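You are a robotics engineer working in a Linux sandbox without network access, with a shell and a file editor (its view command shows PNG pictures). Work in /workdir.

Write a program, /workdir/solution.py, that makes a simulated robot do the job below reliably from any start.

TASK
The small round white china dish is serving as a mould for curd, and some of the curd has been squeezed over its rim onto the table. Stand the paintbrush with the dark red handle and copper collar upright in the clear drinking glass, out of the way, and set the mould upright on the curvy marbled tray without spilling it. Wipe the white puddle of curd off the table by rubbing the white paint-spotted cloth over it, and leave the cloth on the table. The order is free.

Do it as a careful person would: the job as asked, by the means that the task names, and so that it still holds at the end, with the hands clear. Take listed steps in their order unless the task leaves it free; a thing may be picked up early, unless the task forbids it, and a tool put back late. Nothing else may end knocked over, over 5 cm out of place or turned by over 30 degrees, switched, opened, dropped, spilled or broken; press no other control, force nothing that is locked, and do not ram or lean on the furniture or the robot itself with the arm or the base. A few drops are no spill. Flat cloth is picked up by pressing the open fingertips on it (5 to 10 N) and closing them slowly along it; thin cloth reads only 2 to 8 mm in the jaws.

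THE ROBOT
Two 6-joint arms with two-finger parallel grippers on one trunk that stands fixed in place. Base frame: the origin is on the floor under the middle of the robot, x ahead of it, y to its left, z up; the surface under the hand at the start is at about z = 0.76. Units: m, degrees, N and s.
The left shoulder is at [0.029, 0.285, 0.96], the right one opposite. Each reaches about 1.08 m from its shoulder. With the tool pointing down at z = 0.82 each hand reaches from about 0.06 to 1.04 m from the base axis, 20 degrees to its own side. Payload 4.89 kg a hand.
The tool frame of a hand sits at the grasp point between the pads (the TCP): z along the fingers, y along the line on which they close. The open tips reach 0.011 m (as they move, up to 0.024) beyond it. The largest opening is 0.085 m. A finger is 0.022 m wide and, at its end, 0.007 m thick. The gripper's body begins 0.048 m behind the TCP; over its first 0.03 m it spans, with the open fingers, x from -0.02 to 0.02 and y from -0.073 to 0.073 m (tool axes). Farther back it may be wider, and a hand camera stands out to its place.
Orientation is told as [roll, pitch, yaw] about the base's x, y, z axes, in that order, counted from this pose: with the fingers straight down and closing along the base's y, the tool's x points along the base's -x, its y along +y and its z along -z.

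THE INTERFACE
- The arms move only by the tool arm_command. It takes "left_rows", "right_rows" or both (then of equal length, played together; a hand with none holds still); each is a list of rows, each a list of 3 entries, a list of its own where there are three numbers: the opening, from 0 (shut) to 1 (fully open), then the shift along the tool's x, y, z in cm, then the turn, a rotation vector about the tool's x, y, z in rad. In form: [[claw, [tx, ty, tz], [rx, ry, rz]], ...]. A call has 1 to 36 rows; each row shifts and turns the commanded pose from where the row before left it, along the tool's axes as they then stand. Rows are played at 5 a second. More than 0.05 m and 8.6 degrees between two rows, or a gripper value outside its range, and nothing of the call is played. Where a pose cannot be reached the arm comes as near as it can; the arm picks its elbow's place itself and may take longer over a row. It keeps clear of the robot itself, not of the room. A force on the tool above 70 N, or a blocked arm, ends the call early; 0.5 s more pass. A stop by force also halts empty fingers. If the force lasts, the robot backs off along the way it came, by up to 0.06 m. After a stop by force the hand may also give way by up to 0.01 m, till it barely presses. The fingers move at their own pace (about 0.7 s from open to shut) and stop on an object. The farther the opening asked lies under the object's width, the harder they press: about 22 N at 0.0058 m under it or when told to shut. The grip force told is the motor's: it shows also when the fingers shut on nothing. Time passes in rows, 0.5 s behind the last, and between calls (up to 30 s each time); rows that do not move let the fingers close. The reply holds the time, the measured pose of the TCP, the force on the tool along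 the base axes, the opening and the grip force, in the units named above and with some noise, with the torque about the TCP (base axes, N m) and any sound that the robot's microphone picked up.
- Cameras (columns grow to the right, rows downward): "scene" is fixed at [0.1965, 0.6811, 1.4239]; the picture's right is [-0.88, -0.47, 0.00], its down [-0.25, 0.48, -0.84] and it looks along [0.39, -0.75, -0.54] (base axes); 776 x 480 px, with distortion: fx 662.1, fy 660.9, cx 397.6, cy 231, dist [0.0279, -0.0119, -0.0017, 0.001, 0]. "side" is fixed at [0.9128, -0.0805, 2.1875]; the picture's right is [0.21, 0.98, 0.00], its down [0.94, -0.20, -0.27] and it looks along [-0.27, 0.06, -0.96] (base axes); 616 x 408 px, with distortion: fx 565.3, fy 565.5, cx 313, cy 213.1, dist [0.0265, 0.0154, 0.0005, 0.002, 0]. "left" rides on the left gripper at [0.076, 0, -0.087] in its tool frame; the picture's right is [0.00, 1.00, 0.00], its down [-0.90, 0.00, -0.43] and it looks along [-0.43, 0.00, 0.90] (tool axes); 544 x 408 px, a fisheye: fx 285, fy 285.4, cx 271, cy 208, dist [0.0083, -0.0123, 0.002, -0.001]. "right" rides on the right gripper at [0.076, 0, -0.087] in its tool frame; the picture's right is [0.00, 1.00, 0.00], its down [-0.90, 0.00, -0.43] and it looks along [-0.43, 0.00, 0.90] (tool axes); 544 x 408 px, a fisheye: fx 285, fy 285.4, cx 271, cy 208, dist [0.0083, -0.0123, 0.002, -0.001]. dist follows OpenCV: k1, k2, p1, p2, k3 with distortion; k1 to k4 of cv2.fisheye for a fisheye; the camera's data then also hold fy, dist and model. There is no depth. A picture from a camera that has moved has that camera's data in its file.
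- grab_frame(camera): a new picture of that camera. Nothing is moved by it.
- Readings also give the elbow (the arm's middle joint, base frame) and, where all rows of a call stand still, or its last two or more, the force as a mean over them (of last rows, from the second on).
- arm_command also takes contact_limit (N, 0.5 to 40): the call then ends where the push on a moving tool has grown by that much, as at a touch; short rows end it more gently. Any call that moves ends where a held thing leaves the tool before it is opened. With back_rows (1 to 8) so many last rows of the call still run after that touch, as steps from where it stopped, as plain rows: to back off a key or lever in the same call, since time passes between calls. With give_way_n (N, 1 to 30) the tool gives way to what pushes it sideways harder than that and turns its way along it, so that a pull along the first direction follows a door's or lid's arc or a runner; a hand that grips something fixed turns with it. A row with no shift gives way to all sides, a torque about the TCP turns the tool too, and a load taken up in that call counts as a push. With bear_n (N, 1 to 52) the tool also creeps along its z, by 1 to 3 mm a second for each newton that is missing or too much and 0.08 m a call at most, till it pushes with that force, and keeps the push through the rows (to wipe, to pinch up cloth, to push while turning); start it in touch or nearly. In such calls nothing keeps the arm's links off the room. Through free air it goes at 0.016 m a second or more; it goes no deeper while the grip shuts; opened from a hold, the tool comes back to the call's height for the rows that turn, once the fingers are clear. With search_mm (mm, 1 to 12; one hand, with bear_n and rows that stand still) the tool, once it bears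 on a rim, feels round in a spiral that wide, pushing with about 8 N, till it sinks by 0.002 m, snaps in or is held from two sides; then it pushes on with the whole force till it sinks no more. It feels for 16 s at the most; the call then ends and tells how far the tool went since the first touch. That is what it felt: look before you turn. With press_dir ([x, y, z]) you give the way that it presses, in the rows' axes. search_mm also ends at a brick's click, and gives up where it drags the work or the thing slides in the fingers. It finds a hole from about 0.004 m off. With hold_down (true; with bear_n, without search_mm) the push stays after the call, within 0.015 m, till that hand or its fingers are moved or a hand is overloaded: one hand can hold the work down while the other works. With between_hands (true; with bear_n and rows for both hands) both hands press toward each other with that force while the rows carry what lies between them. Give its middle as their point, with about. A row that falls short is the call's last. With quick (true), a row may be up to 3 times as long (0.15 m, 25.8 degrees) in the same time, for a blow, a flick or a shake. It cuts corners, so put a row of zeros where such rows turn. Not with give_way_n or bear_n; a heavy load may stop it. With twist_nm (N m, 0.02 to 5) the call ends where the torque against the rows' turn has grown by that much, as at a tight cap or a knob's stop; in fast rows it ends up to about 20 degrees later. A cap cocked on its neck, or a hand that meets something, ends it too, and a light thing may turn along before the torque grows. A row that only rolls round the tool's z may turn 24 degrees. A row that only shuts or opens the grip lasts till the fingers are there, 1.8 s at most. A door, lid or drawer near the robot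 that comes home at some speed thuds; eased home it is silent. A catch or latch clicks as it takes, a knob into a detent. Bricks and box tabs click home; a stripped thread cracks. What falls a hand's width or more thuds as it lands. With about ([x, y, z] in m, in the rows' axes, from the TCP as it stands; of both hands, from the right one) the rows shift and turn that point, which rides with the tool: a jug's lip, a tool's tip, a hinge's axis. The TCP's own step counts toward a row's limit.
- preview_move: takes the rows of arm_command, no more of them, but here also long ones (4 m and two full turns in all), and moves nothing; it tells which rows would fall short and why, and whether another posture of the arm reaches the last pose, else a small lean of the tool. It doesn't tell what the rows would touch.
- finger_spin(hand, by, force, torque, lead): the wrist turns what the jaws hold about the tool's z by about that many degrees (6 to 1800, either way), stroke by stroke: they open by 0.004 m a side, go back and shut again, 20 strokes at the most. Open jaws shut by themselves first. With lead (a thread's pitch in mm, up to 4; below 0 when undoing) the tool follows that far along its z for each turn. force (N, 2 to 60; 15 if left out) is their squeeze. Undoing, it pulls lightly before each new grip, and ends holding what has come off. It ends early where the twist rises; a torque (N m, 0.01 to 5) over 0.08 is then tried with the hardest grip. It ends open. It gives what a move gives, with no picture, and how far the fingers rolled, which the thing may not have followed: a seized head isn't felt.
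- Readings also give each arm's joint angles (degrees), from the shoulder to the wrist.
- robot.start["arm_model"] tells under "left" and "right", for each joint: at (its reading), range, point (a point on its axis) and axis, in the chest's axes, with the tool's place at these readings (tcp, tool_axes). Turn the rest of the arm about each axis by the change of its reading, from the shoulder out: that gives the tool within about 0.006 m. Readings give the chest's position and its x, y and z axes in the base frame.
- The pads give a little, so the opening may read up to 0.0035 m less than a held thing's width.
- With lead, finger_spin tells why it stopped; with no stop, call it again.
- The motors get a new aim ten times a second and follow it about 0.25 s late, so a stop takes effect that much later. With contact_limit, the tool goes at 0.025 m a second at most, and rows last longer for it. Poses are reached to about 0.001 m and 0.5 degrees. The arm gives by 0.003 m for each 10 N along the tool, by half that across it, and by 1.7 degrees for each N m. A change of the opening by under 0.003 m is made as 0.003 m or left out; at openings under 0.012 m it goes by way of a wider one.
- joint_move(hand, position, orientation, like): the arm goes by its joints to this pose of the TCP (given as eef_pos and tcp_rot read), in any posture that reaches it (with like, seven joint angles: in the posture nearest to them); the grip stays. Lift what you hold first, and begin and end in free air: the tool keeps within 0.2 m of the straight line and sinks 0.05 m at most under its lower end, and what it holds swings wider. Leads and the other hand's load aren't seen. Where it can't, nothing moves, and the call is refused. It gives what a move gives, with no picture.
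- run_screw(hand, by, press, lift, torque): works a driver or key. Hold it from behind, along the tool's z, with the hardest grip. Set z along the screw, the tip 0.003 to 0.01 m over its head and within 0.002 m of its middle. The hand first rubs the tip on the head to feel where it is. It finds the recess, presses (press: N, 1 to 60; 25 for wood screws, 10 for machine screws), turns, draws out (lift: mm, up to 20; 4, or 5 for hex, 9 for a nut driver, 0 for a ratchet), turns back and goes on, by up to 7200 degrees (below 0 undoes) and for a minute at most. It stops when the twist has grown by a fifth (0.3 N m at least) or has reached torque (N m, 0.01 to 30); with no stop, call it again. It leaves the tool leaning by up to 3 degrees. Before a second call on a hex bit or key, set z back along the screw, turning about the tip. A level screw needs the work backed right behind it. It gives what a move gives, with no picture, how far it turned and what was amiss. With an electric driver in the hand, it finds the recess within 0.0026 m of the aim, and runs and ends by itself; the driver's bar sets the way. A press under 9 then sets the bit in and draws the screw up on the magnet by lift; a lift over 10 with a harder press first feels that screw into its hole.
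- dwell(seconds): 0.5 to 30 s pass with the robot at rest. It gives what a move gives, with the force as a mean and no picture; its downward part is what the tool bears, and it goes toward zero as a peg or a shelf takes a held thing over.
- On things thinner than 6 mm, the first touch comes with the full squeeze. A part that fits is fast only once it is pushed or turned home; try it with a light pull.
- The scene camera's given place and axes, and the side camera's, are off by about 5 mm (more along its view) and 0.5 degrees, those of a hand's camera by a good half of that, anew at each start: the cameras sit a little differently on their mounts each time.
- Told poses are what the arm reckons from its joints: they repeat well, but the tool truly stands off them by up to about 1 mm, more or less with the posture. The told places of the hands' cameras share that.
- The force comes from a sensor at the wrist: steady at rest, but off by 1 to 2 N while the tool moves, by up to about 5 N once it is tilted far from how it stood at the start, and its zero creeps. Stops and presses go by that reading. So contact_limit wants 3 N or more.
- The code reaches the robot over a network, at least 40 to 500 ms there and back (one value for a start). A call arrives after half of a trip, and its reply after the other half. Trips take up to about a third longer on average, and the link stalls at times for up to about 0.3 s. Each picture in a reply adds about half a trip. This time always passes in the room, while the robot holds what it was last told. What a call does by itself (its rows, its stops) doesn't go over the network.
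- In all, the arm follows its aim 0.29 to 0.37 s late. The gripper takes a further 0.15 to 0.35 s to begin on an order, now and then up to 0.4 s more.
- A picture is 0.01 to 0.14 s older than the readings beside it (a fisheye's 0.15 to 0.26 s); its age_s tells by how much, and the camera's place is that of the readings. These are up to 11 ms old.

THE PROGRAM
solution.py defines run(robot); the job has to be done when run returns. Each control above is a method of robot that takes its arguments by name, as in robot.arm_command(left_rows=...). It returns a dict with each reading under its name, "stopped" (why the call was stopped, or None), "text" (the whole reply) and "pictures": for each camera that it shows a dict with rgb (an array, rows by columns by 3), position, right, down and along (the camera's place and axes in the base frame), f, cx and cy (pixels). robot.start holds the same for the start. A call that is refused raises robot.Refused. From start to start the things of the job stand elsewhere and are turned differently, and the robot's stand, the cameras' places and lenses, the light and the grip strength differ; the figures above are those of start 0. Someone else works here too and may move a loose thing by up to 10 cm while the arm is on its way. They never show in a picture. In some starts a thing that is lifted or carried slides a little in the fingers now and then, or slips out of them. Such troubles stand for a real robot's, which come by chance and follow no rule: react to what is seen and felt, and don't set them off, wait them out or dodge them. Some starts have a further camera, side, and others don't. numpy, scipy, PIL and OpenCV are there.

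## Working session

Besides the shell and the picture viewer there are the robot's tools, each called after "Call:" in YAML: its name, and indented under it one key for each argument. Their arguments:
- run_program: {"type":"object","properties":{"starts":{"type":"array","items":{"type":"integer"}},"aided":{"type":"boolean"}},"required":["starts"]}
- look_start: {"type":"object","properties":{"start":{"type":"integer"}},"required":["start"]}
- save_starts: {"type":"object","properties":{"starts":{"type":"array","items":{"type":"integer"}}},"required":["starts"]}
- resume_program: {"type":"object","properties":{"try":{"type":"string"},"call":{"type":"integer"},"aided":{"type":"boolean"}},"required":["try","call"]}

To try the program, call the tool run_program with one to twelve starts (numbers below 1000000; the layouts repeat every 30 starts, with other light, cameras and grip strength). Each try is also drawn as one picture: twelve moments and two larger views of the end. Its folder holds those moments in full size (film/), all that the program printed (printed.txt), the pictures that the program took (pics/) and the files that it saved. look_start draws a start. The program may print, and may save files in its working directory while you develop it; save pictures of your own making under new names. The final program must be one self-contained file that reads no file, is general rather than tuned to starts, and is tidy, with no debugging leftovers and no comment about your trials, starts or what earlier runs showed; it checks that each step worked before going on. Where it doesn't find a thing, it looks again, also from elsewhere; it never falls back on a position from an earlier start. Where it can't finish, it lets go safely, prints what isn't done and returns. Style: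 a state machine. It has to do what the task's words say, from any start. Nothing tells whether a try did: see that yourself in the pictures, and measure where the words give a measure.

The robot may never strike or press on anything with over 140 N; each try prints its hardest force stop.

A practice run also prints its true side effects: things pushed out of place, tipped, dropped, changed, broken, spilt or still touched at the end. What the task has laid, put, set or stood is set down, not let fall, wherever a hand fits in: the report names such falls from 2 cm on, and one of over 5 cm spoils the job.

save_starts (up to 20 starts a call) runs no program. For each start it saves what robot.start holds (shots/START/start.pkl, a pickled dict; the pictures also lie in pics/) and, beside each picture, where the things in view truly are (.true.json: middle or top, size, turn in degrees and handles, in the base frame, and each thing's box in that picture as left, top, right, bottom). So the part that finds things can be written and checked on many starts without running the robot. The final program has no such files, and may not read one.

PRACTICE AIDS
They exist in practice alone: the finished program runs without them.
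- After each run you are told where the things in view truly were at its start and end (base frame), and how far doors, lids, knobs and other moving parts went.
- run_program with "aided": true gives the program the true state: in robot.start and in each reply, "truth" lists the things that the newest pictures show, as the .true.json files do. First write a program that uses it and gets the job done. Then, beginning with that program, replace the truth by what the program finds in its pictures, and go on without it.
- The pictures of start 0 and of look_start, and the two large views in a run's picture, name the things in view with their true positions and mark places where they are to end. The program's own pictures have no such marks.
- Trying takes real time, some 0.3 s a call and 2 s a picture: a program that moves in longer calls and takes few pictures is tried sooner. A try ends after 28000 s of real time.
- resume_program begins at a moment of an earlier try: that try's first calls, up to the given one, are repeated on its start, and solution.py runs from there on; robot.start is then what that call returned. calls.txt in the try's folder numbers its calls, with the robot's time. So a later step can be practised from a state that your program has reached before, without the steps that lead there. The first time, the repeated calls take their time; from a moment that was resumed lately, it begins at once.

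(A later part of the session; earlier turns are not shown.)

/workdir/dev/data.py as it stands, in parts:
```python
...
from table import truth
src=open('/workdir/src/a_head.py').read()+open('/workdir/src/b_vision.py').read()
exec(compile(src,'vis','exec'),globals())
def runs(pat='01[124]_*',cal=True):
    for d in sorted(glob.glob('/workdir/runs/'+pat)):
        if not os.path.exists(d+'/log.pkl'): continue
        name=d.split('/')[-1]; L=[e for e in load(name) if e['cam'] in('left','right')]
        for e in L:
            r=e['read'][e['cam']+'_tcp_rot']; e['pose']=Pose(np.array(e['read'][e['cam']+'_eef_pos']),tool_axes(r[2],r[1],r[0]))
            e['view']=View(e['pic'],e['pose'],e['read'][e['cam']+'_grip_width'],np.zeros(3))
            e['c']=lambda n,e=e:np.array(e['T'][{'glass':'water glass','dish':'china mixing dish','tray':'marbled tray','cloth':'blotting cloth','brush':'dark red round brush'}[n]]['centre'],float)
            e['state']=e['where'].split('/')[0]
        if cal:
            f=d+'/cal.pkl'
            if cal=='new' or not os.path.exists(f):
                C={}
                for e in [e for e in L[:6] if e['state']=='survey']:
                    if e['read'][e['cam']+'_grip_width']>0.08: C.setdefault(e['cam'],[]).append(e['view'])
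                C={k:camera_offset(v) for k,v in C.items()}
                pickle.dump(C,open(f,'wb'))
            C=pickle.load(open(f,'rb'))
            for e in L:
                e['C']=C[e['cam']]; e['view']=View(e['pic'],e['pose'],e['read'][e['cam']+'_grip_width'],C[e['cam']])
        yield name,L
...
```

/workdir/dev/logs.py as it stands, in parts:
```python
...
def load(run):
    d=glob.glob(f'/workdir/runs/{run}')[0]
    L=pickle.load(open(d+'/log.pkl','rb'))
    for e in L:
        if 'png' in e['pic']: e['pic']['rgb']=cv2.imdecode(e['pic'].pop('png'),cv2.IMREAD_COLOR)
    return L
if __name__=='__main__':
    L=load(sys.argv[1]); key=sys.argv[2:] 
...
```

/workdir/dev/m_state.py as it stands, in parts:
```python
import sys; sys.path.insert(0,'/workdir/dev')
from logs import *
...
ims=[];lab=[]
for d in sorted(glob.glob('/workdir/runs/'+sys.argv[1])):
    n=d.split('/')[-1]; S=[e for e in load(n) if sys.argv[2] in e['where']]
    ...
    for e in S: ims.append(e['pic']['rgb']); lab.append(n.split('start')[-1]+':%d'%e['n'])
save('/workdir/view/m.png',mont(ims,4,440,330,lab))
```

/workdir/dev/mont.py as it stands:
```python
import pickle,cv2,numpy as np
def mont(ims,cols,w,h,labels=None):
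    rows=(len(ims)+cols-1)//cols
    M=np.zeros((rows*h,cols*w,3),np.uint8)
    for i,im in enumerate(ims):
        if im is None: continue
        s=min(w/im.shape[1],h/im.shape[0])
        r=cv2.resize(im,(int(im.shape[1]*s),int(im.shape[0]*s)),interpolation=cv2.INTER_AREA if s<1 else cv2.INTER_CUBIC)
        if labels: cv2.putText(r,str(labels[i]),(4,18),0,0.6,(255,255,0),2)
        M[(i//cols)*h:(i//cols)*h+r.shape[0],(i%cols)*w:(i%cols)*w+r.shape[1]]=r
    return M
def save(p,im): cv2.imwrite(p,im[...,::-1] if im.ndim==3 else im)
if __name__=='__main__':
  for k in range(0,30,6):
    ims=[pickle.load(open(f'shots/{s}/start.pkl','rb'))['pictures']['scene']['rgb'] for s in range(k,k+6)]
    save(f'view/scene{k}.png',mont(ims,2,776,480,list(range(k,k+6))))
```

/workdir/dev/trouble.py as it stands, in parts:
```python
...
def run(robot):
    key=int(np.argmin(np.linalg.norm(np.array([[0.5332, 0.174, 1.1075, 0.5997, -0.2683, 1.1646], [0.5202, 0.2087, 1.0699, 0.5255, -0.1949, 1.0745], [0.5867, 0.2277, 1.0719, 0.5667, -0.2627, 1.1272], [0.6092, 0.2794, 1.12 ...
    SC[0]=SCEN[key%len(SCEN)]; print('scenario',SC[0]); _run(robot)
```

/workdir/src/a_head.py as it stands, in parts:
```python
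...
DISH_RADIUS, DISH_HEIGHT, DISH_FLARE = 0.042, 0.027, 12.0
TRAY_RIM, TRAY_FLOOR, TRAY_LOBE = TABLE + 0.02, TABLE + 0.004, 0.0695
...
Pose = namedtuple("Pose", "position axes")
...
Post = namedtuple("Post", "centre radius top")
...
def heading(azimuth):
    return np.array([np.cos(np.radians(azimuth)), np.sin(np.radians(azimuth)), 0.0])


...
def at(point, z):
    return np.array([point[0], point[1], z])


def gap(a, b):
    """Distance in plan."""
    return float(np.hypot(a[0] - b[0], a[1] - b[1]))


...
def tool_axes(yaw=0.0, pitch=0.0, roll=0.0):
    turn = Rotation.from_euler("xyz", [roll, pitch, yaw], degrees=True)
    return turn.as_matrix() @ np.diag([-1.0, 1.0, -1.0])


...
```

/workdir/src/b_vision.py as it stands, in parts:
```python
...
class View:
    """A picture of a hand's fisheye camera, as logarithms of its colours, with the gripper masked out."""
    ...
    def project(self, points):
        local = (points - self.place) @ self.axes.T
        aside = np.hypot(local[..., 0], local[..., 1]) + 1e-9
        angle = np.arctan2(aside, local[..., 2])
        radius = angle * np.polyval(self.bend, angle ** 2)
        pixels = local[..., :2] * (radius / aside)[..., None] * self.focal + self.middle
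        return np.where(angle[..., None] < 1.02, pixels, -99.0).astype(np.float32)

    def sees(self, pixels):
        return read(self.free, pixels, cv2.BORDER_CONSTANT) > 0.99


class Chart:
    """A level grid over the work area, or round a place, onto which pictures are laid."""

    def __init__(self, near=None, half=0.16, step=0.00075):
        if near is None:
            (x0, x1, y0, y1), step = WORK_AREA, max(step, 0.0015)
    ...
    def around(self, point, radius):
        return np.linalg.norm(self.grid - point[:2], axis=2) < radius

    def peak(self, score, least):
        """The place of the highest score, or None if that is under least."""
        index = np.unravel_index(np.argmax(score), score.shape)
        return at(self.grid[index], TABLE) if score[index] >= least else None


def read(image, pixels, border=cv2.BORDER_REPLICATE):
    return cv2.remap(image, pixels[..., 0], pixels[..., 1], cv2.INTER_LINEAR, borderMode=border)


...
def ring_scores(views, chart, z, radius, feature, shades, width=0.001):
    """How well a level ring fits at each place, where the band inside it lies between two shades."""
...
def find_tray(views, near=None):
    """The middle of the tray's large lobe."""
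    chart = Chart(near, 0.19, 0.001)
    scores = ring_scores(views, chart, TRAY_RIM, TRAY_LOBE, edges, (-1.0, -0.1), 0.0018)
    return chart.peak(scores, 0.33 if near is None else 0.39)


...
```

```bash
cd /workdir; awk '/^112 /,/^123 /' runs/015_start78/trace.txt | grep -E "SEE|LOOK" | cut -c1-200; echo; awk '/^160 /,/^260 /' runs/015_start78/trace.txt | grep -v -E "/look |LOOK" | cut -d'|' -f1| sed 's/locate\/locate\/look_at/L/; s/ F\[[^]]*\]//' | cut -c1-170 | head -90
```

```text
113 carry_dish/look LOOK left | br[0.756,-0.229,0.86]7 gl[0.736,-0.256,0.806]0 di[0.772,0.023,0.806]0 tr[0.901,0.116,0.77]0 cl[0.688,-0.087,0.763]
   SEE tray err[ 1 -1] s0.482
116 carry_dish/look LOOK left | br[0.756,-0.229,0.86]7 gl[0.736,-0.256,0.806]0 di[0.857,0.115,0.807]0 tr[0.901,0.116,0.77]0 cl[0.688,-0.087,0.763]
   SEE tray err[-11 -40] s0.447
119 carry_dish/look LOOK left | br[0.756,-0.229,0.86]7 gl[0.736,-0.256,0.806]0 di[0.844,0.075,0.807]1 tr[0.901,0.116,0.77]0 cl[0.688,-0.087,0.763]
   SEE tray err[-25 -78] s0.397
122 carry_dish/look LOOK left | br[0.756,-0.229,0.86]7 gl[0.736,-0.256,0.806]0 di[0.83,0.038,0.808]0 tr[0.901,0.116,0.77]0 cl[0.688,-0.087,0.763]
   SEE tray err[4 2] s0.512

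160 pick_dish/travel/move l n8  t279 [0.3266, -0.3738, 1.0296] [12.1, -0.1, -90.1] w0.0264 g0 q[65, 49, 0, 39, 93, 101, -25]  
161 pick_dish/travel/move l n7  t281 [0.3263, -0.3749, 0.8891] [12.1, -0.1, -90.1] w0.0264 g0 q[66, 52, 0, 54, 111, 101, -25]  
   SEE dish err[-2  3] s0.783
164 pick_dish/travel/move l n4  t283 [0.3322, -0.374, 0.8647] [12.1, -0.1, -90.1] w0.0264 g0 q[65, 53, 0, 55, 113, 101, -26]  
165 recover/withdraw/move l n6  t285 [0.3195, -0.3737, 0.9232] [11.9, 0.2, -90.1] w0.0264 g0 q[66, 50, 0, 52, 106, 101, -25]  
166 recover/rise/move l n6  t287 [0.3196, -0.3735, 1.0297] [11.9, 0.2, -90.1] w0.0264 g0 q[66, 49, 0, 39, 92, 101, -25]  
167 survey/scan/travel/move l n10  t290 [0.3347, -0.1573, 1.0396] [-0.1, -0.1, -48.8] w0.0852 g0 q[52, 19, 0, 82, 102, 90, 4]  
168 survey/scan/travel/move l n11  t292 [0.3504, 0.0606, 1.0508] [0.1, 0.0, -0.2] w0.0852 g0 q[34, -5, 0, 109, 103, 90, 34]  
171 survey/scan/travel/move l n9  t296 [0.5699, 0.0607, 1.0505] [0.1, -0.1, 0.2] w0.0852 g0 q[23, 17, 0, 84, 101, 90, 23]  
174 survey/scan/travel/move l n8  t300 [0.75, 0.0602, 1.0497] [0.0, -12.0, 0.1] w0.0852 g0 q[19, 34, 0, 64, 108, 94, 19]  
177 survey/scan/travel/move r n13  t304 [0.3507, -0.2699, 1.0484] [-0.3, 0.3, -0.4] w0.0852 g0 q[3, -26, 0, 124, 97, 90, 4]  
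180 survey/scan/travel/move r n9  t308 [0.5701, -0.2689, 1.0504] [0.0, 0.1, 0.1] w0.0852 g0 q[2, 5, 0, 99, 103, 90, 2]  
183 survey/scan/travel/move r n8  t312 [0.7497, -0.2697, 1.0508] [0.1, -12.2, 0.0] w0.0852 g0 q[1, 22, 0, 80, 115, 90, 1]  
   SEE glass err[-1 -1] s0.695
   SEE dish err[-1  0] s0.780
   SEE tray err[ 0 -4] s0.532
   SEE cloth err[11  7] s0.035
   SEE standing_brush err[ 0 -3  1] lean 6/7 s0.638
186 pick_dish/L/use/park/travel/move r n17  t321 [0.4208, -0.6406, 1.1301] [-0.2, 0.0, -20.0] w0.0852 g0 q[-50, -12, 0, 103, 90, 90, -30]  
187 pick_dish/L/travel/move l n6  t323 [0.8444, 0.1137, 1.0294] [-0.2, -5.1, -12.8] w0.0852 g0 q[12, 49, 0, 38, 92, 90, -1]  
   SEE tray err[ 0 -1] s0.481
190 pick_dish/L/travel/move l n21  t329 [0.3841, -0.3668, 1.0307] [0.0, -4.6, -59.0] w0.0852 g0 q[58, 51, 0, 33, 89, 90, 0]  
   SEE dish err[-2  1] s0.769
193 pick_dish/travel/move l n10  t333 [0.3716, -0.3438, 1.0299] [0.1, -0.3, -104.5] w0.0264 g0 q[58, 49, 0, 36, 85, 90, -46]  
194 pick_dish/travel/move l n10  t336 [0.3577, -0.3214, 1.0304] [11.8, 0.1, -149.9] w0.0264 g0 q[58, 36, 0, 62, 110, 90, -92]  
195 pick_dish/travel/move l n7  t338 [0.3571, -0.3214, 0.8879] [11.8, 0.1, -149.9] w0.0264 g0 q[58, 42, 0, 73, 127, 90, -92]  
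   SEE dish err[1 3] s0.793
198 pick_dish/travel/move l n4  t340 [0.3676, -0.3313, 0.8273] [12.3, 0.1, -149.9] w0.0264 g0 q[58, 48, 0, 73, 133, 90, -92]  
   SEE dish err[2 4] s0.799
201 pick_dish/move l n3  t343 [0.3688, -0.3303, 0.8203] [11.9, -0.3, -150.4] w0.0264 g0 q[58, 48, 0, 73, 133, 89, -92]  
202 pick_dish/feel l n6 {'contact_limit': 3.0} t345 [0.3706, -0.3338, 0.8005] [11.8, 0.2, -149.9] w0.0264 g0 q[58, 50, 0, 72, 135, 90, -92]  
203 pick_dish/take l n1  t346 [0.3709, -0.3342, 0.8003] [12.3, 0.3, -149.8] w0.0052 g21 q[58, 50, 0, 73, 136, 90, -92]  
204 pick_dish/take l n2  t347 [0.3709, -0.3342, 0.8003] [12.3, 0.3, -149.8] w0.0052 g21 q[58, 50, 0, 73, 136, 90, -92]  
205 carry_dish/move l n7  t349 [0.3711, -0.3335, 0.8349] [11.8, -0.3, -149.9] w0.0052 g21 q[58, 48, 0, 72, 131, 89, -92]  
206 carry_dish/move l n21  t354 [0.6027, -0.0925, 0.8363] [11.7, 0.1, -150.4] w0.0048 g20 q[31, 40, 0, 86, 136, 84, -119]  
207 carry_dish/move l n15  t358 [0.7501, 0.0662, 0.8345] [12.1, 0.1, -149.9] w0.0048 g21 q[14, 44, 0, 79, 131, 82, -135]  
   SEE tray err[2 0] s0.557
210 carry_dish/move l n9  t362 [0.8339, 0.1536, 0.8343] [12.1, 0.1, -149.9] w0.0048 g21 q[7, 49, 0, 68, 125, 80, -143]  
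   SEE tray err[-24 -34] s0.444
213 carry_dish/move l n5  t365 [0.8082, 0.1192, 0.8347] [12.1, -0.4, -149.9] w0.0048 g20 q[9, 48, 0, 71, 126, 80, -140]  
   SEE tray err[-51 -69] s0.430
216 carry_dish/move l n5  t368 [0.782, 0.084, 0.8356] [12.0, 0.2, -150.4] w0.0048 g21 q[13, 46, 0, 74, 128, 81, -137]  
   SEE tray err[2 0] s0.631
219 recover/put_back l n3  t370 [0.782, 0.0842, 0.8355] [12.0, 0.1, -150.4] w0.0048 g21 q[13, 46, 0, 74, 128, 81, -137]  
220 recover/put_back l n5  t372 [0.8084, 0.1194, 0.8343] [12.3, -0.4, -149.9] w0.0048 g20 q[9, 48, 0, 71, 126, 80, -140]  
221 recover/put_back l n5  t373 [0.8338, 0.1536, 0.8349] [12.1, 0.2, -149.9] w0.0048 g20 q[7, 49, 0, 68, 125, 80, -143]  
222 recover/put_back l n9  t376 [0.7503, 0.0659, 0.8344] [12.1, 0.2, -149.9] w0.0048 g20 q[14, 44, 0, 79, 132, 82, -135]  
223 recover/put_back l n15  t380 [0.6039, -0.0934, 0.8363] [11.5, -0.2, -150.4] w0.0048 g20 q[31, 40, 0, 86, 136, 84, -119]  
224 recover/put_back l n21  t384 [0.3718, -0.3341, 0.8346] [11.9, 0.0, -149.9] w0.0044 g20 q[58, 48, 0, 72, 131, 90, -92]  
225 recover/put_back l n4  t386 [0.3709, -0.3344, 0.8125] [12.3, 0.0, -149.3] w0.0044 g20 q[58, 50, 0, 73, 134, 90, -91]  
226 recover/put_back/feel l n18 {'contact_limit': 3.0} t388 [0.3705, -0.3341, 0.8013] [12.2, 0.0, -149.3] w0.0044 g20 q[58, 50, 0, 73, 135, 90, -91] stopped in row 6 (lef
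    EXTRA {'stopped in row 6 (left hand)': "the force on the tool changed by as much as was asked; the commanded pose now lies on the row's line, as far along as the tool
227 recover/put_back/release l n4  t390 [0.3705, -0.3342, 0.8013] [12.2, 0.0, -149.3] w0.0248 g0 q[58, 50, 0, 73, 135, 90, -91]  
228 recover/withdraw/move l n6  t392 [0.364, -0.3234, 0.8595] [12.2, 0.0, -149.3] w0.0248 g0 q[58, 45, 0, 74, 131, 90, -91]  
229 recover/rise/move l n7  t394 [0.364, -0.3233, 1.0302] [12.2, 0.0, -149.3] w0.0248 g0 q[58, 37, 0, 61, 110, 90, -91]  
230 survey/scan/travel/move l n14  t397 [0.3825, -0.0972, 1.0506] [0.0, -0.2, -79.8] w0.0852 g0 q[45, 15, 0, 87, 102, 90, -34]  
231 survey/scan/travel/move l n16  t401 [0.3999, 0.1304, 1.0703] [0.0, -0.1, -0.1] w0.0852 g0 q[23, -8, 0, 108, 100, 90, 23]  
234 survey/scan/travel/move l n9  t405 [0.6197, 0.1314, 1.07] [0.0, -0.2, 0.3] w0.0852 g0 q[15, 17, 0, 81, 98, 90, 15]  
237 survey/scan/travel/move l n8  t408 [0.8006, 0.1303, 1.0703] [0.1, -11.6, -0.1] w0.0852 g0 q[12, 36, 0, 57, 104, 92, 12]  
240 survey/scan/travel/move r n15  t413 [0.3999, -0.1997, 1.0697] [-0.3, 0.0, 0.1] w0.0852 g0 q[14, -14, 0, 113, 99, 90, 14]  
243 survey/scan/travel/move r n9  t417 [0.6198, -0.1992, 1.0696] [0.0, -0.1, 0.0] w0.0852 g0 q[9, 14, 0, 86, 99, 90, 9]  
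246 survey/scan/travel/move r n8  t420 [0.8005, -0.2008, 1.0692] [0.2, -11.7, 0.0] w0.0852 g0 q[7, 32, 0, 63, 107, 91, 7]  
   SEE glass err[-1 -3] s0.674
   SEE dish err[-1  1] s0.811
   SEE tray err[ 1 -3] s0.521
   SEE cloth err[5 8] s0.037
   SEE standing_brush err[-2 -2  1] lean 6/7 s0.632
249 pick_dish/L/use/park/travel/move r n19  t430 [0.4207, -0.6399, 1.13] [0.2, 0.3, -20.1] w0.0852 g0 q[-50, -12, 0, 103, 90, 90, -30]  
250 pick_dish/L/travel/move l n5  t432 [0.8461, 0.1154, 1.0298] [0.0, -5.4, -12.3] w0.0852 g0 q[12, 48, 0, 38, 92, 90, 0]  
   SEE tray err[ 0 -2] s0.492
253 pick_dish/L/travel/move l n21  t438 [0.384, -0.3611, 1.0307] [-0.3, -4.7, -58.8] w0.0852 g0 q[58, 50, 0, 36, 90, 90, -1]  
   SEE dish err[-3  1] s0.758
256 pick_dish/travel/move l n7  t442 [0.3571, -0.3554, 1.0303] [0.2, 0.0, -84.6] w0.0260 g0 q[60, 51, 0, 33, 84, 90, -25]  
257 pick_dish/travel/move l n7  t444 [0.3318, -0.3493, 1.0297] [12.1, 0.1, -110.0] w0.0260 g0 q[64, 42, 0, 52, 102, 98, -47]  
258 pick_dish/travel/move l n7  t446 [0.3306, -0.3496, 0.8889] [12.0, 0.0, -110.0] w0.0260 g0 q[64, 47, 0, 65, 120, 98, -47]  
```

```bash
cd /workdir; awk '/^258 /,/^290 /' runs/015_start78/trace.txt | grep -v -E "/look |LOOK|EXTRA" | cut -d'|' -f1| sed 's/locate\/locate\/look_at/L/' | cut -c1-190 | head -40; grep -n "^164\|^ *164" runs/015_start78/calls.txt | cut -c1-600; sed -n 1,5p runs/015_start78/calls.txt | cut -c1-300
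```

```text
258 pick_dish/travel/move l n7  t446 [0.3306, -0.3496, 0.8889] [12.0, 0.0, -110.0] F[-0.1, -0.6, 0.6] w0.0260 g0 q[64, 47, 0, 65, 120, 98, -47]  
   SEE dish err[-1  3] s0.777
261 pick_dish/travel/move l n4  t449 [0.3445, -0.3521, 0.8267] [12.0, 0.0, -110.0] F[0.0, 0.1, 1.5] w0.0260 g0 q[63, 51, 0, 66, 126, 98, -48]  
   SEE dish err[-2  3] s0.794
264 pick_dish/move l n3  t451 [0.346, -0.3527, 0.8205] [12.0, 0.0, -110.0] F[-0.1, -0.3, 0.9] w0.0260 g0 q[63, 52, 0, 66, 126, 98, -48]  
265 pick_dish/feel l n6 {'contact_limit': 3.0} t452 [0.3457, -0.3525, 0.8184] [12.0, 0.0, -110.0] F[0.2, -0.2, 1.1] w0.0260 g0 q[63, 52, 0, 66, 126, 98, -48]  
266 pick_dish/take l n1  t454 [0.3457, -0.3525, 0.8184] [12.0, 0.0, -110.0] F[-0.1, -0.2, 0.9] w0.0000 g19 q[63, 52, 0, 66, 126, 98, -48]  
267 pick_dish/take l n2  t454 [0.3457, -0.3525, 0.8184] [12.0, 0.0, -110.0] F[-0.2, -0.3, 1.1] w0.0000 g19 q[63, 52, 0, 66, 126, 98, -48]  
268 recover/withdraw/move l n6  t456 [0.3344, -0.3481, 0.8766] [12.0, 0.0, -110.0] F[0.6, -0.4, 0.8] w0.0000 g19 q[63, 47, 0, 65, 121, 98, -47]  
269 recover/rise/move l n7  t458 [0.3344, -0.3479, 1.0301] [12.0, 0.0, -110.0] F[0.8, -0.9, 0.0] w0.0000 g19 q[63, 42, 0, 52, 102, 98, -47]  
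270 survey/scan/travel/move l n11  t461 [0.4015, -0.0738, 1.0299] [-0.2, 0.0, -61.0] F[-0.7, -1.0, -0.1] w0.0848 g0 q[42, 14, 0, 90, 105, 90, -19]  
271 survey/scan/travel/move l n13  t465 [0.471, 0.1996, 1.0309] [0.0, -0.1, -0.3] F[0.4, -0.6, 0.9] w0.0848 g0 q[12, -4, 0, 110, 107, 90, 11]  
274 survey/scan/travel/move l n9  t468 [0.6897, 0.2015, 1.0301] [0.0, -0.1, 0.1] F[-0.6, -0.5, 1.2] w0.0848 g0 q[8, 23, 0, 78, 102, 90, 8]  
277 survey/scan/travel/move l n8  t472 [0.8698, 0.2008, 1.0298] [-0.1, -11.7, 0.2] F[0.9, -0.5, 0.1] w0.0848 g0 q[6, 43, 0, 50, 105, 91, 6]  
280 survey/scan/travel/move r n17  t477 [0.4683, -0.1298, 1.0278] [-0.1, -0.2, 0.0] F[-0.8, 0.1, 0.3] w0.0852 g0 q[20, 1, 0, 106, 107, 90, 20]  
283 survey/scan/travel/move r n9  t481 [0.6908, -0.1301, 1.0295] [-0.1, 0.1, 0.0] F[-0.6, 0.3, -0.2] w0.0852 g0 q[14, 27, 0, 72, 100, 90, 14]  
286 survey/scan/travel/move r n8  t484 [0.8702, -0.1297, 1.03] [0.0, -11.6, 0.0] F[-1.4, 1.0, -1.5] w0.0852 g0 q[11, 48, 0, 42, 101, 92, 11]  
   SEE glass err[-1 -1] s0.712
   SEE dish err[1 4] s0.628
   SEE tray err[ 1 -3] s0.535
   SEE cloth err[6 6] s0.033
   SEE standing_brush err[ 0 -3  1] lean 7/7 s0.608
289 pick_dish/L/use/park/travel/move r n22  t495 [0.4209, -0.6408, 1.1278] [0.3, -0.4, -19.9] F[-0.4, 0.8, -0.1] w0.0852 g0 q[-50, -12, 0, 103, 91, 90, -30]  
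290 pick_dish/L/travel/move l n5  t497 [0.8456, 0.1154, 1.0296] [0.1, -5.0, -12.4] F[0.4, -0.7, 0.1] w0.0848 g0 q[12, 49, 0, 38, 92, 90, 0]  
164:164 283.1 s arm_command
1 2.1 s arm_command
2 3.2 s arm_command
3 3.2 s grab_frame
4 5.8 s arm_command
5 6.8 s arm_command
```

```bash
cd /workdir; for s in 79 77; do echo == $s; cat runs/015_start$s/printed.txt; grep -B4 -m3 -E "^[0-9]+ recover/(withdraw|put_back|rise)" runs/015_start$s/trace.txt | cut -d'|' -f1| sed 's/locate\/locate\/look_at/L/' | cut -c1-190; done
```

```text
== 79
scenario ['move', {'brush': [0.02, 0.09], 'glass': [-0.09, 0.02], 'dish': [-0.03, 0.02], 'tray': [-0.09, 0.02]}]
Setback: the left arm fell short of its goal
Setback: the left arm fell short of its goal
== 77
scenario ['drop', 'dish', 3, 0.3]
Setback: the dish is not in the fingers
Setback: the tray is not under the dish
84 carry_dish/move l n3  t144 [0.6435, 0.0314, 0.8354] [-12.0, 0.1, -49.7] F[0.4, -1.3, -0.5] w0.0039 g39 q[19, 40, 0, 82, 115, 80, -31]  
85 carry_dish/move l n4  t146 [0.6435, 0.0317, 0.8355] [-11.9, 0.1, -49.7] F[0.9, -1.1, 0.7] w0.0168 g0 q[19, 40, 0, 82, 115, 80, -31]  
86 carry_dish/move l n1  t147 [0.6446, 0.0327, 0.8407] [-11.9, 0.1, -49.7] F[0.3, -1.3, 0.4] w0.0168 g0 q[19, 39, 0, 82, 115, 80, -31]  
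87 carry_dish/move l n5  t149 [0.6446, 0.0328, 0.8407] [-11.9, 0.1, -49.7] F[0.3, -1.1, 0.4] w0.0000 g35 q[19, 39, 0, 82, 115, 80, -31]  
88 recover/withdraw/move l n7  t151 [0.6546, 0.0402, 0.8983] [-11.9, 0.1, -49.7] F[0.6, -0.7, -0.1] w0.0000 g34 q[18, 36, 0, 77, 107, 80, -32]  
89 recover/rise/move l n6  t153 [0.6543, 0.0403, 1.0309] [-11.9, 0.1, -49.7] F[0.0, -0.9, 0.8] w0.0000 g34 q[18, 31, 0, 65, 90, 80, -32]  
--
138 carry_dish/move l n5  t225 [0.8287, 0.0431, 0.8352] [12.0, 0.0, -30.1] F[-0.8, -0.6, -1.3] w0.0045 g40 q[20, 60, 0, 46, 108, 102, -10]  
139 carry_dish/look l n2  t226 [0.8284, 0.0431, 0.8354] [11.9, 0.0, -30.1] F[-1.1, -0.8, -1.5] w0.0045 g40 q[20, 60, 0, 46, 108, 102, -10]  
140 carry_dish/look LOOK left 
   SEE tray err[ 85 -92] s0.411
141 recover/put_back l n3  t228 [0.8284, 0.0431, 0.8354] [11.9, 0.0, -30.1] F[-1.1, -0.7, -1.4] w0.0045 g40 q[20, 60, 0, 46, 108, 102, -10]  
```

```bash
cd /workdir; awk '/^290 /,/^345 /' runs/015_start78/trace.txt | grep -v -E "/look |LOOK|EXTRA|SEE" | cut -d'|' -f1| sed 's/locate\/locate\/look_at/L/; s/ F\[[^]]*\]//' | cut -c1-170 | head -16; echo; grep -E "^[0-9]+ " runs/015_start79/trace.txt | grep -v -E "/look |LOOK" | cut -d'|' -f1| sed 's/locate\/locate\/look_at/L/; s/ F\[[^]]*\]//' | grep -B4 -E "^[0-9]+ (recover/withdraw|recover/rise|recover/put_back)" | cut -c1-170 | head -30; python3 - <<'E'
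import pickle
s=pickle.load(open('/workdir/shots/0/start.pkl','rb'))
import pprint; pprint.pprint(s['arm_model']['left'],width=200)
E
```

```text
290 pick_dish/L/travel/move l n5  t497 [0.8456, 0.1154, 1.0296] [0.1, -5.0, -12.4] w0.0848 g0 q[12, 49, 0, 38, 92, 90, 0]  
293 pick_dish/L/travel/move l n21  t503 [0.3853, -0.357, 1.0283] [0.2, -4.7, -58.7] w0.0848 g0 q[58, 49, 0, 38, 91, 90, 0]  
296 pick_dish/travel/move l n8  t506 [0.328, -0.3707, 1.0303] [12.2, -0.4, -90.2] w0.0264 g0 q[65, 48, 0, 40, 94, 101, -26]  
297 pick_dish/travel/move l n7  t508 [0.3279, -0.3701, 0.8887] [11.8, 0.0, -90.1] w0.0264 g0 q[65, 51, 0, 55, 111, 101, -25]  
300 pick_dish/travel/move l n4  t511 [0.334, -0.3694, 0.8618] [11.8, 0.1, -90.0] w0.0264 g0 q[65, 53, 0, 56, 114, 101, -26]  
301 recover/withdraw/move l n7  t512 [0.3246, -0.3692, 0.9045] [11.8, 0.0, -90.1] w0.0264 g0 q[65, 50, 0, 54, 109, 101, -25]  
302 recover/withdraw/move l n7  t514 [0.3244, -0.3694, 0.906] [11.8, 0.0, -90.1] w0.0264 g0 q[65, 50, 0, 54, 109, 101, -25]  
303 recover/withdraw/move l n7  t514 [0.3245, -0.3694, 0.9059] [11.8, 0.0, -90.1] w0.0264 g0 q[65, 50, 0, 54, 109, 101, -25]  
304 recover/withdraw/move l n7  t515 [0.3245, -0.3694, 0.9059] [11.8, 0.0, -90.1] w0.0264 g0 q[65, 50, 0, 54, 109, 101, -25]  
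305 recover/withdraw/move l n7  t516 [0.3244, -0.3694, 0.9059] [11.8, 0.0, -90.1] w0.0264 g0 q[65, 50, 0, 54, 109, 101, -25]  
306 recover/withdraw/move l n7  t517 [0.3244, -0.3694, 0.9059] [11.8, 0.0, -90.1] w0.0264 g0 q[65, 50, 0, 54, 109, 101, -25]  
307 recover/withdraw/move l n7  t518 [0.3244, -0.3694, 0.9059] [11.8, 0.0, -90.1] w0.0264 g0 q[65, 50, 0, 54, 109, 101, -25]  
308 recover/withdraw/move l n7  t519 [0.3244, -0.3694, 0.9059] [11.8, 0.0, -90.1] w0.0264 g0 q[65, 50, 0, 54, 109, 101, -25]  
309 recover/withdraw/move l n7  t520 [0.3244, -0.3694, 0.9059] [11.8, 0.0, -90.1] w0.0264 g0 q[65, 50, 0, 54, 109, 101, -25]  
310 recover/withdraw/move l n7  t521 [0.3244, -0.3694, 0.9059] [11.8, 0.0, -90.1] w0.0264 g0 q[65, 50, 0, 54, 109, 101, -25]  
311 recover/withdraw/move l n7  t521 [0.3244, -0.3694, 0.9059] [11.8, 0.0, -90.1] w0.0264 g0 q[65, 50, 0, 54, 109, 101, -25]  

{'at': [12.9, 3.46, 0.0, 91.6, 95.05, 90.0, 12.93],
 'axis': [[0.0, 0.0, -1.0], [0.2233, 0.9747, 0.0], [0.0, 0.0, 0.0], [0.2233, 0.9747, 0.0], [-0.2233, -0.9747, 0.0], [0.9747, -0.2233, -0.0001], [0.0001, -0.0001, 1.0]],
 'point': [[0.06, 0.42, 0.0], [0.0292, 0.2855, 0.0], [0.0292, 0.2855, 0.0], [0.0834, 0.4075, 0.4242], [0.464, 0.3203, 0.3897], [0.4357, 0.1965, 0.3897], [0.5331, 0.1741, 0.2896]],
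 'range': [[-170.0, 170.0], [-95.0, 112.0], [0.0, 0.0], [2.0, 164.0], [-66.0, 273.0], [-170.0, 170.0], [-175.0, 175.0]],
 'slides': [False, False, False, False, False, False, False],
 'tcp': [0.5331, 0.1741, 0.1476],
 'tool_axes': [[-1.0, -0.0005, 0.0001], [-0.0005, 1.0, 0.0001], [-0.0001, 0.0001, -1.0]]}
```

```bash
cd /workdir; ls runs/015_start78/film | head -20; grep -E "^[0-9]+ " runs/015_start79/trace.txt | grep -v -E "/look |LOOK" | cut -d'|' -f1| sed 's/locate\/locate\/look_at/L/; s/ F\[[^]]*\]//' | grep -E "dish|survey" | sed -n '7,50p' | cut -c1-150
```

```text
00_0s.png
01_34s.png
02_60s.png
03_83s.png
04_108s.png
05_137s.png
06_166s.png
07_210s.png
08_267s.png
09_339s.png
10_430s.png
11_528s.png
109 pick_dish/L/travel/move l n9  t202 [0.7916, 0.1562, 1.0301] [-0.3, -0.2, -26.8] w0.0847 g0 q[10, 40, 0, 52, 92, 90, -17]  
110 pick_dish/L/travel/move l n6  t204 [0.8191, 0.2143, 1.0303] [0.0, 0.0, -5.8] w0.0847 g0 q[5, 42, 0, 49, 91, 90, 0]  
113 pick_dish/L/travel/move l n13  t209 [0.5728, -0.0379, 1.0295] [0.0, 0.2, -31.2] w0.0847 g0 q[30, 26, 0, 74, 100, 90, -1]  
114 pick_dish/L/travel/move l n13  t212 [0.3278, -0.2902, 1.0288] [0.0, -0.1, -59.8] w0.0847 g0 q[59, 37, 0, 57, 94, 90, -1]  
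117 pick_dish/travel/move l n5  t216 [0.3514, -0.2402, 1.0303] [-11.7, 0.1, -69.9] w0.0257 g0 q[52, 32, 0, 65, 93, 79, -19]  
118 pick_dish/travel/move l n7  t219 [0.3498, -0.2388, 0.8881] [-12.1, 0.0, -70.0] w0.0257 g0 q[52, 37, 0, 78, 111, 79, -19]  
121 pick_dish/L/travel/rise/move l n7  t222 [0.35, -0.2388, 1.0302] [-12.0, 0.0, -69.9] w0.0852 g0 q[52, 32, 0, 65, 93, 79, -19]  
122 pick_dish/L/travel/move l n11  t225 [0.5401, -0.0027, 1.0292] [-0.1, 0.0, -37.1] w0.0852 g0 q[29, 20, 0, 83, 103, 90, -8]  
123 pick_dish/L/travel/move l n11  t228 [0.7297, 0.2344, 1.0291] [-0.2, 0.3, -4.9] w0.0852 g0 q[4, 28, 0, 72, 99, 90, -1]  
126 pick_dish/L/travel/move l n12  t233 [0.5304, -0.0278, 1.029] [0.1, -0.1, -32.3] w0.0852 g0 q[32, 21, 0, 82, 103, 90, -1]  
127 pick_dish/L/travel/move l n12  t236 [0.3309, -0.289, 1.029] [0.0, 0.1, -59.5] w0.0852 g0 q[59, 37, 0, 57, 94, 90, -1]  
130 pick_dish/travel/move l n5  t240 [0.2998, -0.3061, 1.0298] [6.9, 0.4, -54.2] w0.0257 g0 q[64, 40, 0, 52, 90, 97, 10]  
131 survey/scan/travel/move l n10  t243 [0.3845, -0.0527, 1.0289] [-0.1, -0.1, -32.4] w0.0852 g0 q[42, 11, 0, 95, 106, 90, 10]  
132 survey/scan/travel/move l n10  t246 [0.4706, 0.1997, 1.0305] [0.1, -0.2, -0.3] w0.0852 g0 q[12, -4, 0, 111, 107, 90, 11]  
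135 survey/scan/travel/move l n9  t250 [0.6901, 0.2011, 1.0291] [-0.2, 0.4, 0.1] w0.0852 g0 q[8, 24, 0, 78, 101, 90, 8]  
138 survey/scan/travel/move l n8  t254 [0.87, 0.2004, 1.0303] [0.1, -12.0, 0.1] w0.0852 g0 q[6, 43, 0, 50, 105, 92, 6]  
141 survey/scan/travel/move r n17  t259 [0.4699, -0.1294, 1.0284] [0.0, 0.1, -0.2] w0.0852 g0 q[20, 1, 0, 106, 107, 90, 20]  
144 survey/scan/travel/move r n9  t264 [0.6897, -0.1295, 1.0302] [-0.2, 0.0, 0.3] w0.0852 g0 q[14, 27, 0, 72, 100, 90, 13]  
147 survey/scan/travel/move r n8  t267 [0.8702, -0.13, 1.0301] [0.1, -11.8, -0.1] w0.0852 g0 q[11, 47, 0, 43, 102, 92, 11]  
150 pick_dish/L/use/park/travel/move r n22  t278 [0.42, -0.6406, 1.1293] [0.0, -0.3, -20.0] w0.0852 g0 q[-50, -13, 0, 103, 91, 90, -30]  
151 pick_dish/L/travel/move l n5  t280 [0.8198, 0.2147, 1.0304] [0.0, -0.2, -6.0] w0.0852 g0 q[5, 42, 0, 49, 91, 90, -1]  
154 pick_dish/L/travel/move l n13  t285 [0.5743, -0.0382, 1.0306] [0.2, 0.1, -31.2] w0.0852 g0 q[31, 26, 0, 73, 100, 90, -1]  
155 pick_dish/L/travel/move l n13  t288 [0.3294, -0.2905, 1.0314] [0.0, -0.1, -59.1] w0.0852 g0 q[59, 37, 0, 57, 94, 90, 0]  
158 pick_dish/travel/move l n5  t292 [0.3006, -0.306, 1.0308] [6.3, 0.2, -54.6] w0.0257 g0 q[64, 40, 0, 53, 91, 96, 9]  
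159 survey/scan/travel/move l n8  t294 [0.3251, -0.1226, 1.041] [0.1, 0.2, -30.6] w0.0852 g0 q[51, 15, 0, 88, 103, 90, 21]  
160 survey/scan/travel/move l n8  t296 [0.3486, 0.0605, 1.0494] [-0.4, -0.1, 0.3] w0.0852 g0 q[34, -6, 0, 109, 104, 90, 34]  
163 survey/scan/travel/move l n9  t301 [0.5698, 0.0607, 1.0501] [-0.2, 0.1, 0.2] w0.0852 g0 q[23, 17, 0, 84, 101, 90, 23]  
166 survey/scan/travel/move l n8  t304 [0.7501, 0.0596, 1.0504] [0.2, -11.9, -0.1] w0.0852 g0 q[19, 34, 0, 63, 108, 94, 18]  
169 survey/scan/travel/move r n14  t310 [0.3493, -0.2697, 1.0504] [0.0, -0.1, -0.2] w0.0852 g0 q[3, -27, 0, 124, 97, 90, 4]  
172 survey/scan/travel/move r n9  t314 [0.5704, -0.2688, 1.0485] [0.0, 0.3, 0.2] w0.0852 g0 q[2, 5, 0, 99, 103, 90, 2]  
175 survey/scan/travel/move r n8  t318 [0.7495, -0.2695, 1.0499] [0.0, -12.1, 0.2] w0.0852 g0 q[1, 22, 0, 80, 115, 90, 1]  
178 pick_dish/L/use/park/travel/move r n17  t328 [0.4198, -0.6396, 1.1314] [0.0, 0.2, -20.0] w0.0852 g0 q[-50, -12, 0, 103, 90, 90, -30]  
179 pick_dish/L/travel/move l n7  t330 [0.8201, 0.2159, 1.0313] [-0.2, -0.3, -5.9] w0.0852 g0 q[5, 42, 0, 49, 91, 90, -1]  
182 pick_dish/L/travel/move l n13  t335 [0.5737, -0.0388, 1.0298] [0.0, -0.1, -31.2] w0.0852 g0 q[30, 26, 0, 74, 100, 90, -1]  
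183 pick_dish/L/travel/move l n13  t338 [0.3297, -0.2918, 1.0298] [0.0, 0.7, -59.4] w0.0852 g0 q[59, 38, 0, 55, 93, 90, 0]  
186 pick_dish/travel/move l n5  t342 [0.3715, -0.2396, 1.0298] [-12.1, -0.4, -50.1] w0.0264 g0 q[50, 31, 0, 68, 99, 78, 0]  
187 pick_dish/travel/move l n7  t344 [0.3721, -0.2389, 0.8887] [-12.1, 0.0, -50.2] w0.0264 g0 q[50, 37, 0, 80, 116, 78, 0]  
190 pick_dish/travel/move l n4  t347 [0.3616, -0.2463, 0.8276] [-12.0, 0.2, -49.8] w0.0264 g0 q[51, 41, 0, 82, 123, 78, 1]  
193 pick_dish/move l n4  t350 [0.3608, -0.2482, 0.8195] [-11.8, -0.1, -50.2] w0.0264 g0 q[51, 42, 0, 82, 125, 78, 1]  
194 pick_dish/feel l n5 {'contact_limit': 3.0} t352 [0.3575, -0.2503, 0.8006] [-11.8, -0.1, -50.2] w0.0264 g0 q[52, 43, 0, 83, 127, 78, 1]  
195 pick_dish/take l n1  t353 [0.3566, -0.2499, 0.8008] [-11.8, -0.1, -50.2] w0.0053 g41 q[52, 43, 0, 83, 127, 78, 2]  
196 pick_dish/take l n2  t355 [0.3566, -0.2499, 0.8008] [-11.8, -0.1, -50.2] w0.0053 g41 q[52, 43, 0, 83, 127, 78, 2]  
197 carry_dish/move l n7  t357 [0.3579, -0.2507, 0.8351] [-12.3, 0.1, -49.7] w0.0053 g41 q[51, 41, 0, 82, 123, 78, 2]  
198 carry_dish/move l n11  t360 [0.4116, -0.1089, 0.8354] [-11.9, 0.2, -50.1] w0.0053 g41 q[40, 31, 0, 99, 127, 78, -11]  
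```

```bash
cd /workdir; cat dev/logs.py dev/m_state.py; cat > dev/t_hover.py <<'E'
import sys,glob,pickle
sys.path.insert(0,'/workdir/dev')
exec(open('/workdir/src/a_head.py').read()+open('/workdir/src/b_vision.py').read())
def views(pat,key):
    for d in sorted(glob.glob('/workdir/runs/'+pat)):
        try: L=pickle.load(open(d+'/log.pkl','rb'))
        except Exception: continue
        for e in L:
            if key in e['where']:
                p=dict(e['pic']); p['rgb']=cv2.imdecode(p['png'],1); c=e['cam']; r=e['read']
                ro,pi,ya=r[c+'_tcp_rot']
                yield d.split('/')[-1],e,p,View(p,Pose(np.array(r[c+'_eef_pos']),tool_axes(ya,pi,ro)),r[c+'_grip_width'],np.zeros(3))
def ring(im,v,c,z,r,col):
    P=v.project(np.array([at(c,z)+heading(a)*r for a in range(0,360,5)]))
    for x,y in P: cv2.circle(im,(int(x),int(y)),1,col,-1)
if __name__=='__main__':
    ims=[]
    for n,e,p,v in views('015_start7[78]','carry_dish'):
        T=e['T']['marbled tray']; t=np.array(T['centre'])-heading(T['yaw']+90)*0.046
        f=find_tray([v],t)
        if f is not None and gap(f,t)<0.01 and len(ims)>0: continue
        im=np.ascontiguousarray(p['rgb'][...,::-1]); ring(im,v,t,TRAY_RIM,TRAY_LOBE,(0,255,0))
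        if f is not None: ring(im,v,f,TRAY_RIM,TRAY_LOBE,(0,0,255))
        cv2.putText(im,n+' %d'%e['n'],(5,15),0,0.5,(0,255,255)); ims.append(im)
    ims=(ims+[ims[0]*0]*6)[:6]
    cv2.imwrite('/workdir/view/m.png',np.vstack([np.hstack(ims[:3]),np.hstack(ims[3:])]))
E
python3 dev/t_hover.py
```

```text
import pickle,cv2,numpy as np,glob,sys
sys.path.insert(0,'/workdir/dev')
from mont import mont,save
def load(run):
    d=glob.glob(f'/workdir/runs/{run}')[0]
    L=pickle.load(open(d+'/log.pkl','rb'))
    for e in L:
        if 'png' in e['pic']: e['pic']['rgb']=cv2.imdecode(e['pic'].pop('png'),cv2.IMREAD_COLOR)
    return L
if __name__=='__main__':
    L=load(sys.argv[1]); key=sys.argv[2:] 
    S=[e for e in L if not key or any(k in e['where'] or k==str(e['n']) for k in key)]
    print([(e['n'],e['where']) for e in S])
    cols=3 if len(S)>4 else 2
    save('/workdir/view/m.png',mont([e['pic']['rgb'] for e in S],cols,544,408,[e['n'] for e in S]))
import sys; sys.path.insert(0,'/workdir/dev')
from logs import *
import os
# m_state.py RUNPAT key maxper
ims=[];lab=[]
for d in sorted(glob.glob('/workdir/runs/'+sys.argv[1])):
    n=d.split('/')[-1]; S=[e for e in load(n) if sys.argv[2] in e['where']]
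    S=eval('S[%s]'%sys.argv[3]) if len(sys.argv)>3 else S
    for e in S: ims.append(e['pic']['rgb']); lab.append(n.split('start')[-1]+':%d'%e['n'])
save('/workdir/view/m.png',mont(ims,4,440,330,lab))
```

View /workdir/view/m.png

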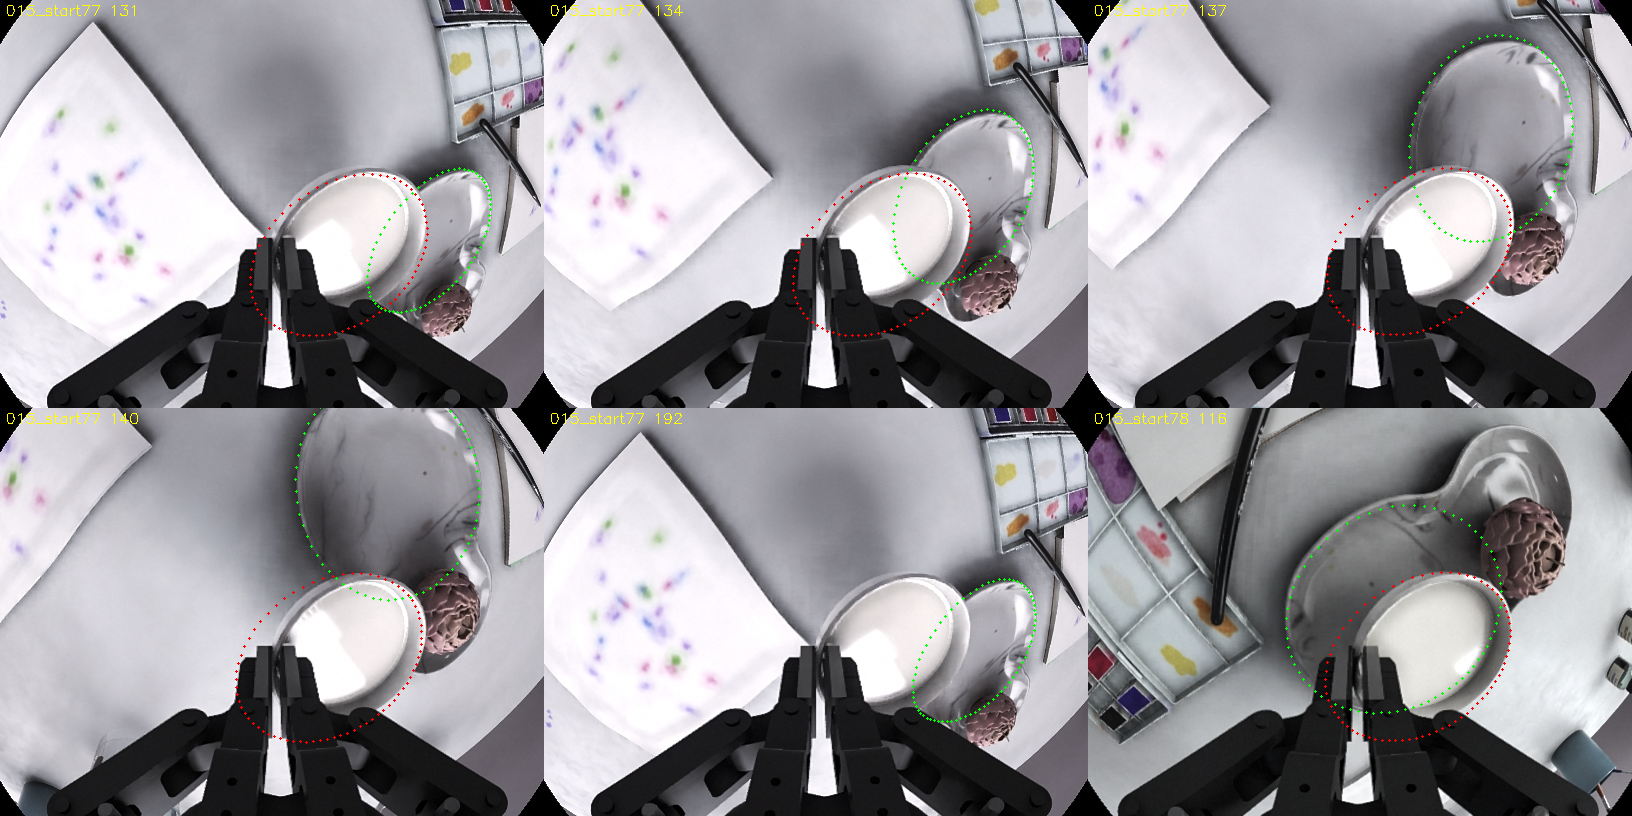

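```bash
cd /workdir; python3 - <<'E'
import re
p='src/b_vision.py'; s=open(p).read()
s=s.replace('''    def sees(self, pixels):
        return read(self.free, pixels, cv2.BORDER_CONSTANT) > 0.99
''','''    def sees(self, pixels):
        return read(self.free, pixels, cv2.BORDER_CONSTANT) > 0.99

    def without(self, post):
        """Mask out the top of a post as well."""
        rim = self.project(np.array([at(post.centre, post.top) + heading(a) * post.radius for a in range(0, 360, 10)]))
        cv2.fillConvexPoly(self.free, cv2.convexHull(np.int32(rim[rim[:, 0] > -99.0])), 0.0)
        return self
''')
open(p,'w').write(s)
E
cat > dev/t_hover2.py <<'E'
import sys; sys.path.insert(0,'/workdir/dev')
from t_hover import *
for n,e,p,v in views('01[45]_start*','carry_dish'):
    T=e['T']['marbled tray']; t=np.array(T['centre'])-heading(T['yaw']+90)*0.046
    d=np.array(e['T']['china mixing dish']['centre'])
    v.without(Post(d,DISH_RADIUS+0.006,TRAY_RIM+0.015+DISH_HEIGHT))
    ch=Chart(t,0.19,0.001); sc=ring_scores([v],ch,TRAY_RIM,TRAY_LOBE,edges,(-1,-0.1),0.0018)
    near=ch.around(t,0.012); pk=ch.peak(sc*near,0)
    print(n[-2:],e['n'],'d%.2f true %.2f err %s other %.2f'%(gap(d,t),sc[near].max(),np.round((pk-t)[:2]*1000) ,sc[~ch.around(t,0.02)].max()),end=' | ')
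E
python3 dev/t_hover2.py
```

```text
60 87 d0.12 true 0.00 err [-5.  7.] other 0.21 | 60 90 d0.00 true 0.49 err [-5.  1.] other 0.25 | 61 104 d0.12 true 0.53 err [ 1. -5.] other 0.25 | 61 107 d0.00 true 0.42 err [5. 2.] other 0.33 | 62 104 d0.12 true 0.39 err [8. 3.] other 0.25 | 62 107 d0.00 true 0.48 err [2. 2.] other 0.33 | 63 86 d0.12 true 0.48 err [2. 2.] other 0.30 | 63 89 d0.00 true 0.37 err [4. 8.] other 0.30 | 64 87 d0.12 true 0.25 err [2. 5.] other 0.25 | 64 90 d0.11 true 0.51 err [-1.  1.] other 0.34 | 64 93 d0.00 true 0.47 err [0. 0.] other 0.32 | 65 86 d0.12 true 0.31 err [9. 3.] other 0.30 | 65 89 d0.00 true 0.48 err [3. 5.] other 0.33 | 70 201 d0.12 true 0.52 err [-3.  0.] other 0.26 | 70 204 d0.00 true 0.48 err [-1.  0.] other 0.30 | 71 224 d0.12 true 0.50 err [1. 2.] other 0.26 | 71 227 d0.00 true 0.41 err [3. 5.] other 0.30 | 72 130 d0.12 true 0.34 err [2. 0.] other 0.29 | 72 133 d0.00 true 0.46 err [0. 0.] other 0.35 | 73 126 d0.12 true 0.17 err [-2. -2.] other 0.23 | 73 129 d0.00 true 0.50 err [ 2. -1.] other 0.32 | 74 142 d0.12 true 0.38 err [4. 1.] other 0.24 | 74 145 d0.00 true 0.47 err [-1.  1.] other 0.34 | 75 126 d0.12 true 0.25 err [ 0. -1.] other 0.27 | 75 129 d0.00 true 0.46 err [-1. -2.] other 0.36 | 76 115 d0.12 true 0.49 err [7. 5.] other 0.27 | 76 118 d0.01 true 0.51 err [0. 4.] other 0.32 | 77 131 d0.12 true 0.29 err [2. 1.] other 0.29 | 77 134 d0.09 true 0.33 err [2. 2.] other 0.33 | 77 137 d0.08 true 0.41 err [4. 3.] other 0.33 | 77 140 d0.10 true 0.26 err [5. 1.] other 0.25 | 77 192 d0.12 true 0.28 err [2. 1.] other 0.30 | 77 195 d0.00 true 0.47 err [0. 1.] other 0.36 | 78 113 d0.12 true 0.48 err [ 3. -1.] other 0.31 | 78 116 d0.00 true 0.36 err [3. 6.] other 0.32 | 78 119 d0.04 true 0.43 err [1. 5.] other 0.29 | 78 122 d0.08 true 0.47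 err [2. 1.] other 0.28 | 78 209 d0.12 true 0.55 err [2. 0.] other 0.28 | 78 212 d0.00 true 0.32 err [-1.  6.] other 0.34 | 78 215 d0.04 true 0.45 err [5. 4.] other 0.36 | 78 218 d0.09 true 0.56 err [3. 1.] other 0.36 | 79 201 d0.12 true 0.50 err [-1. -2.] other 0.27 | 79 204 d0.00 true 0.38 err [3. 3.] other 0.30 | 
```

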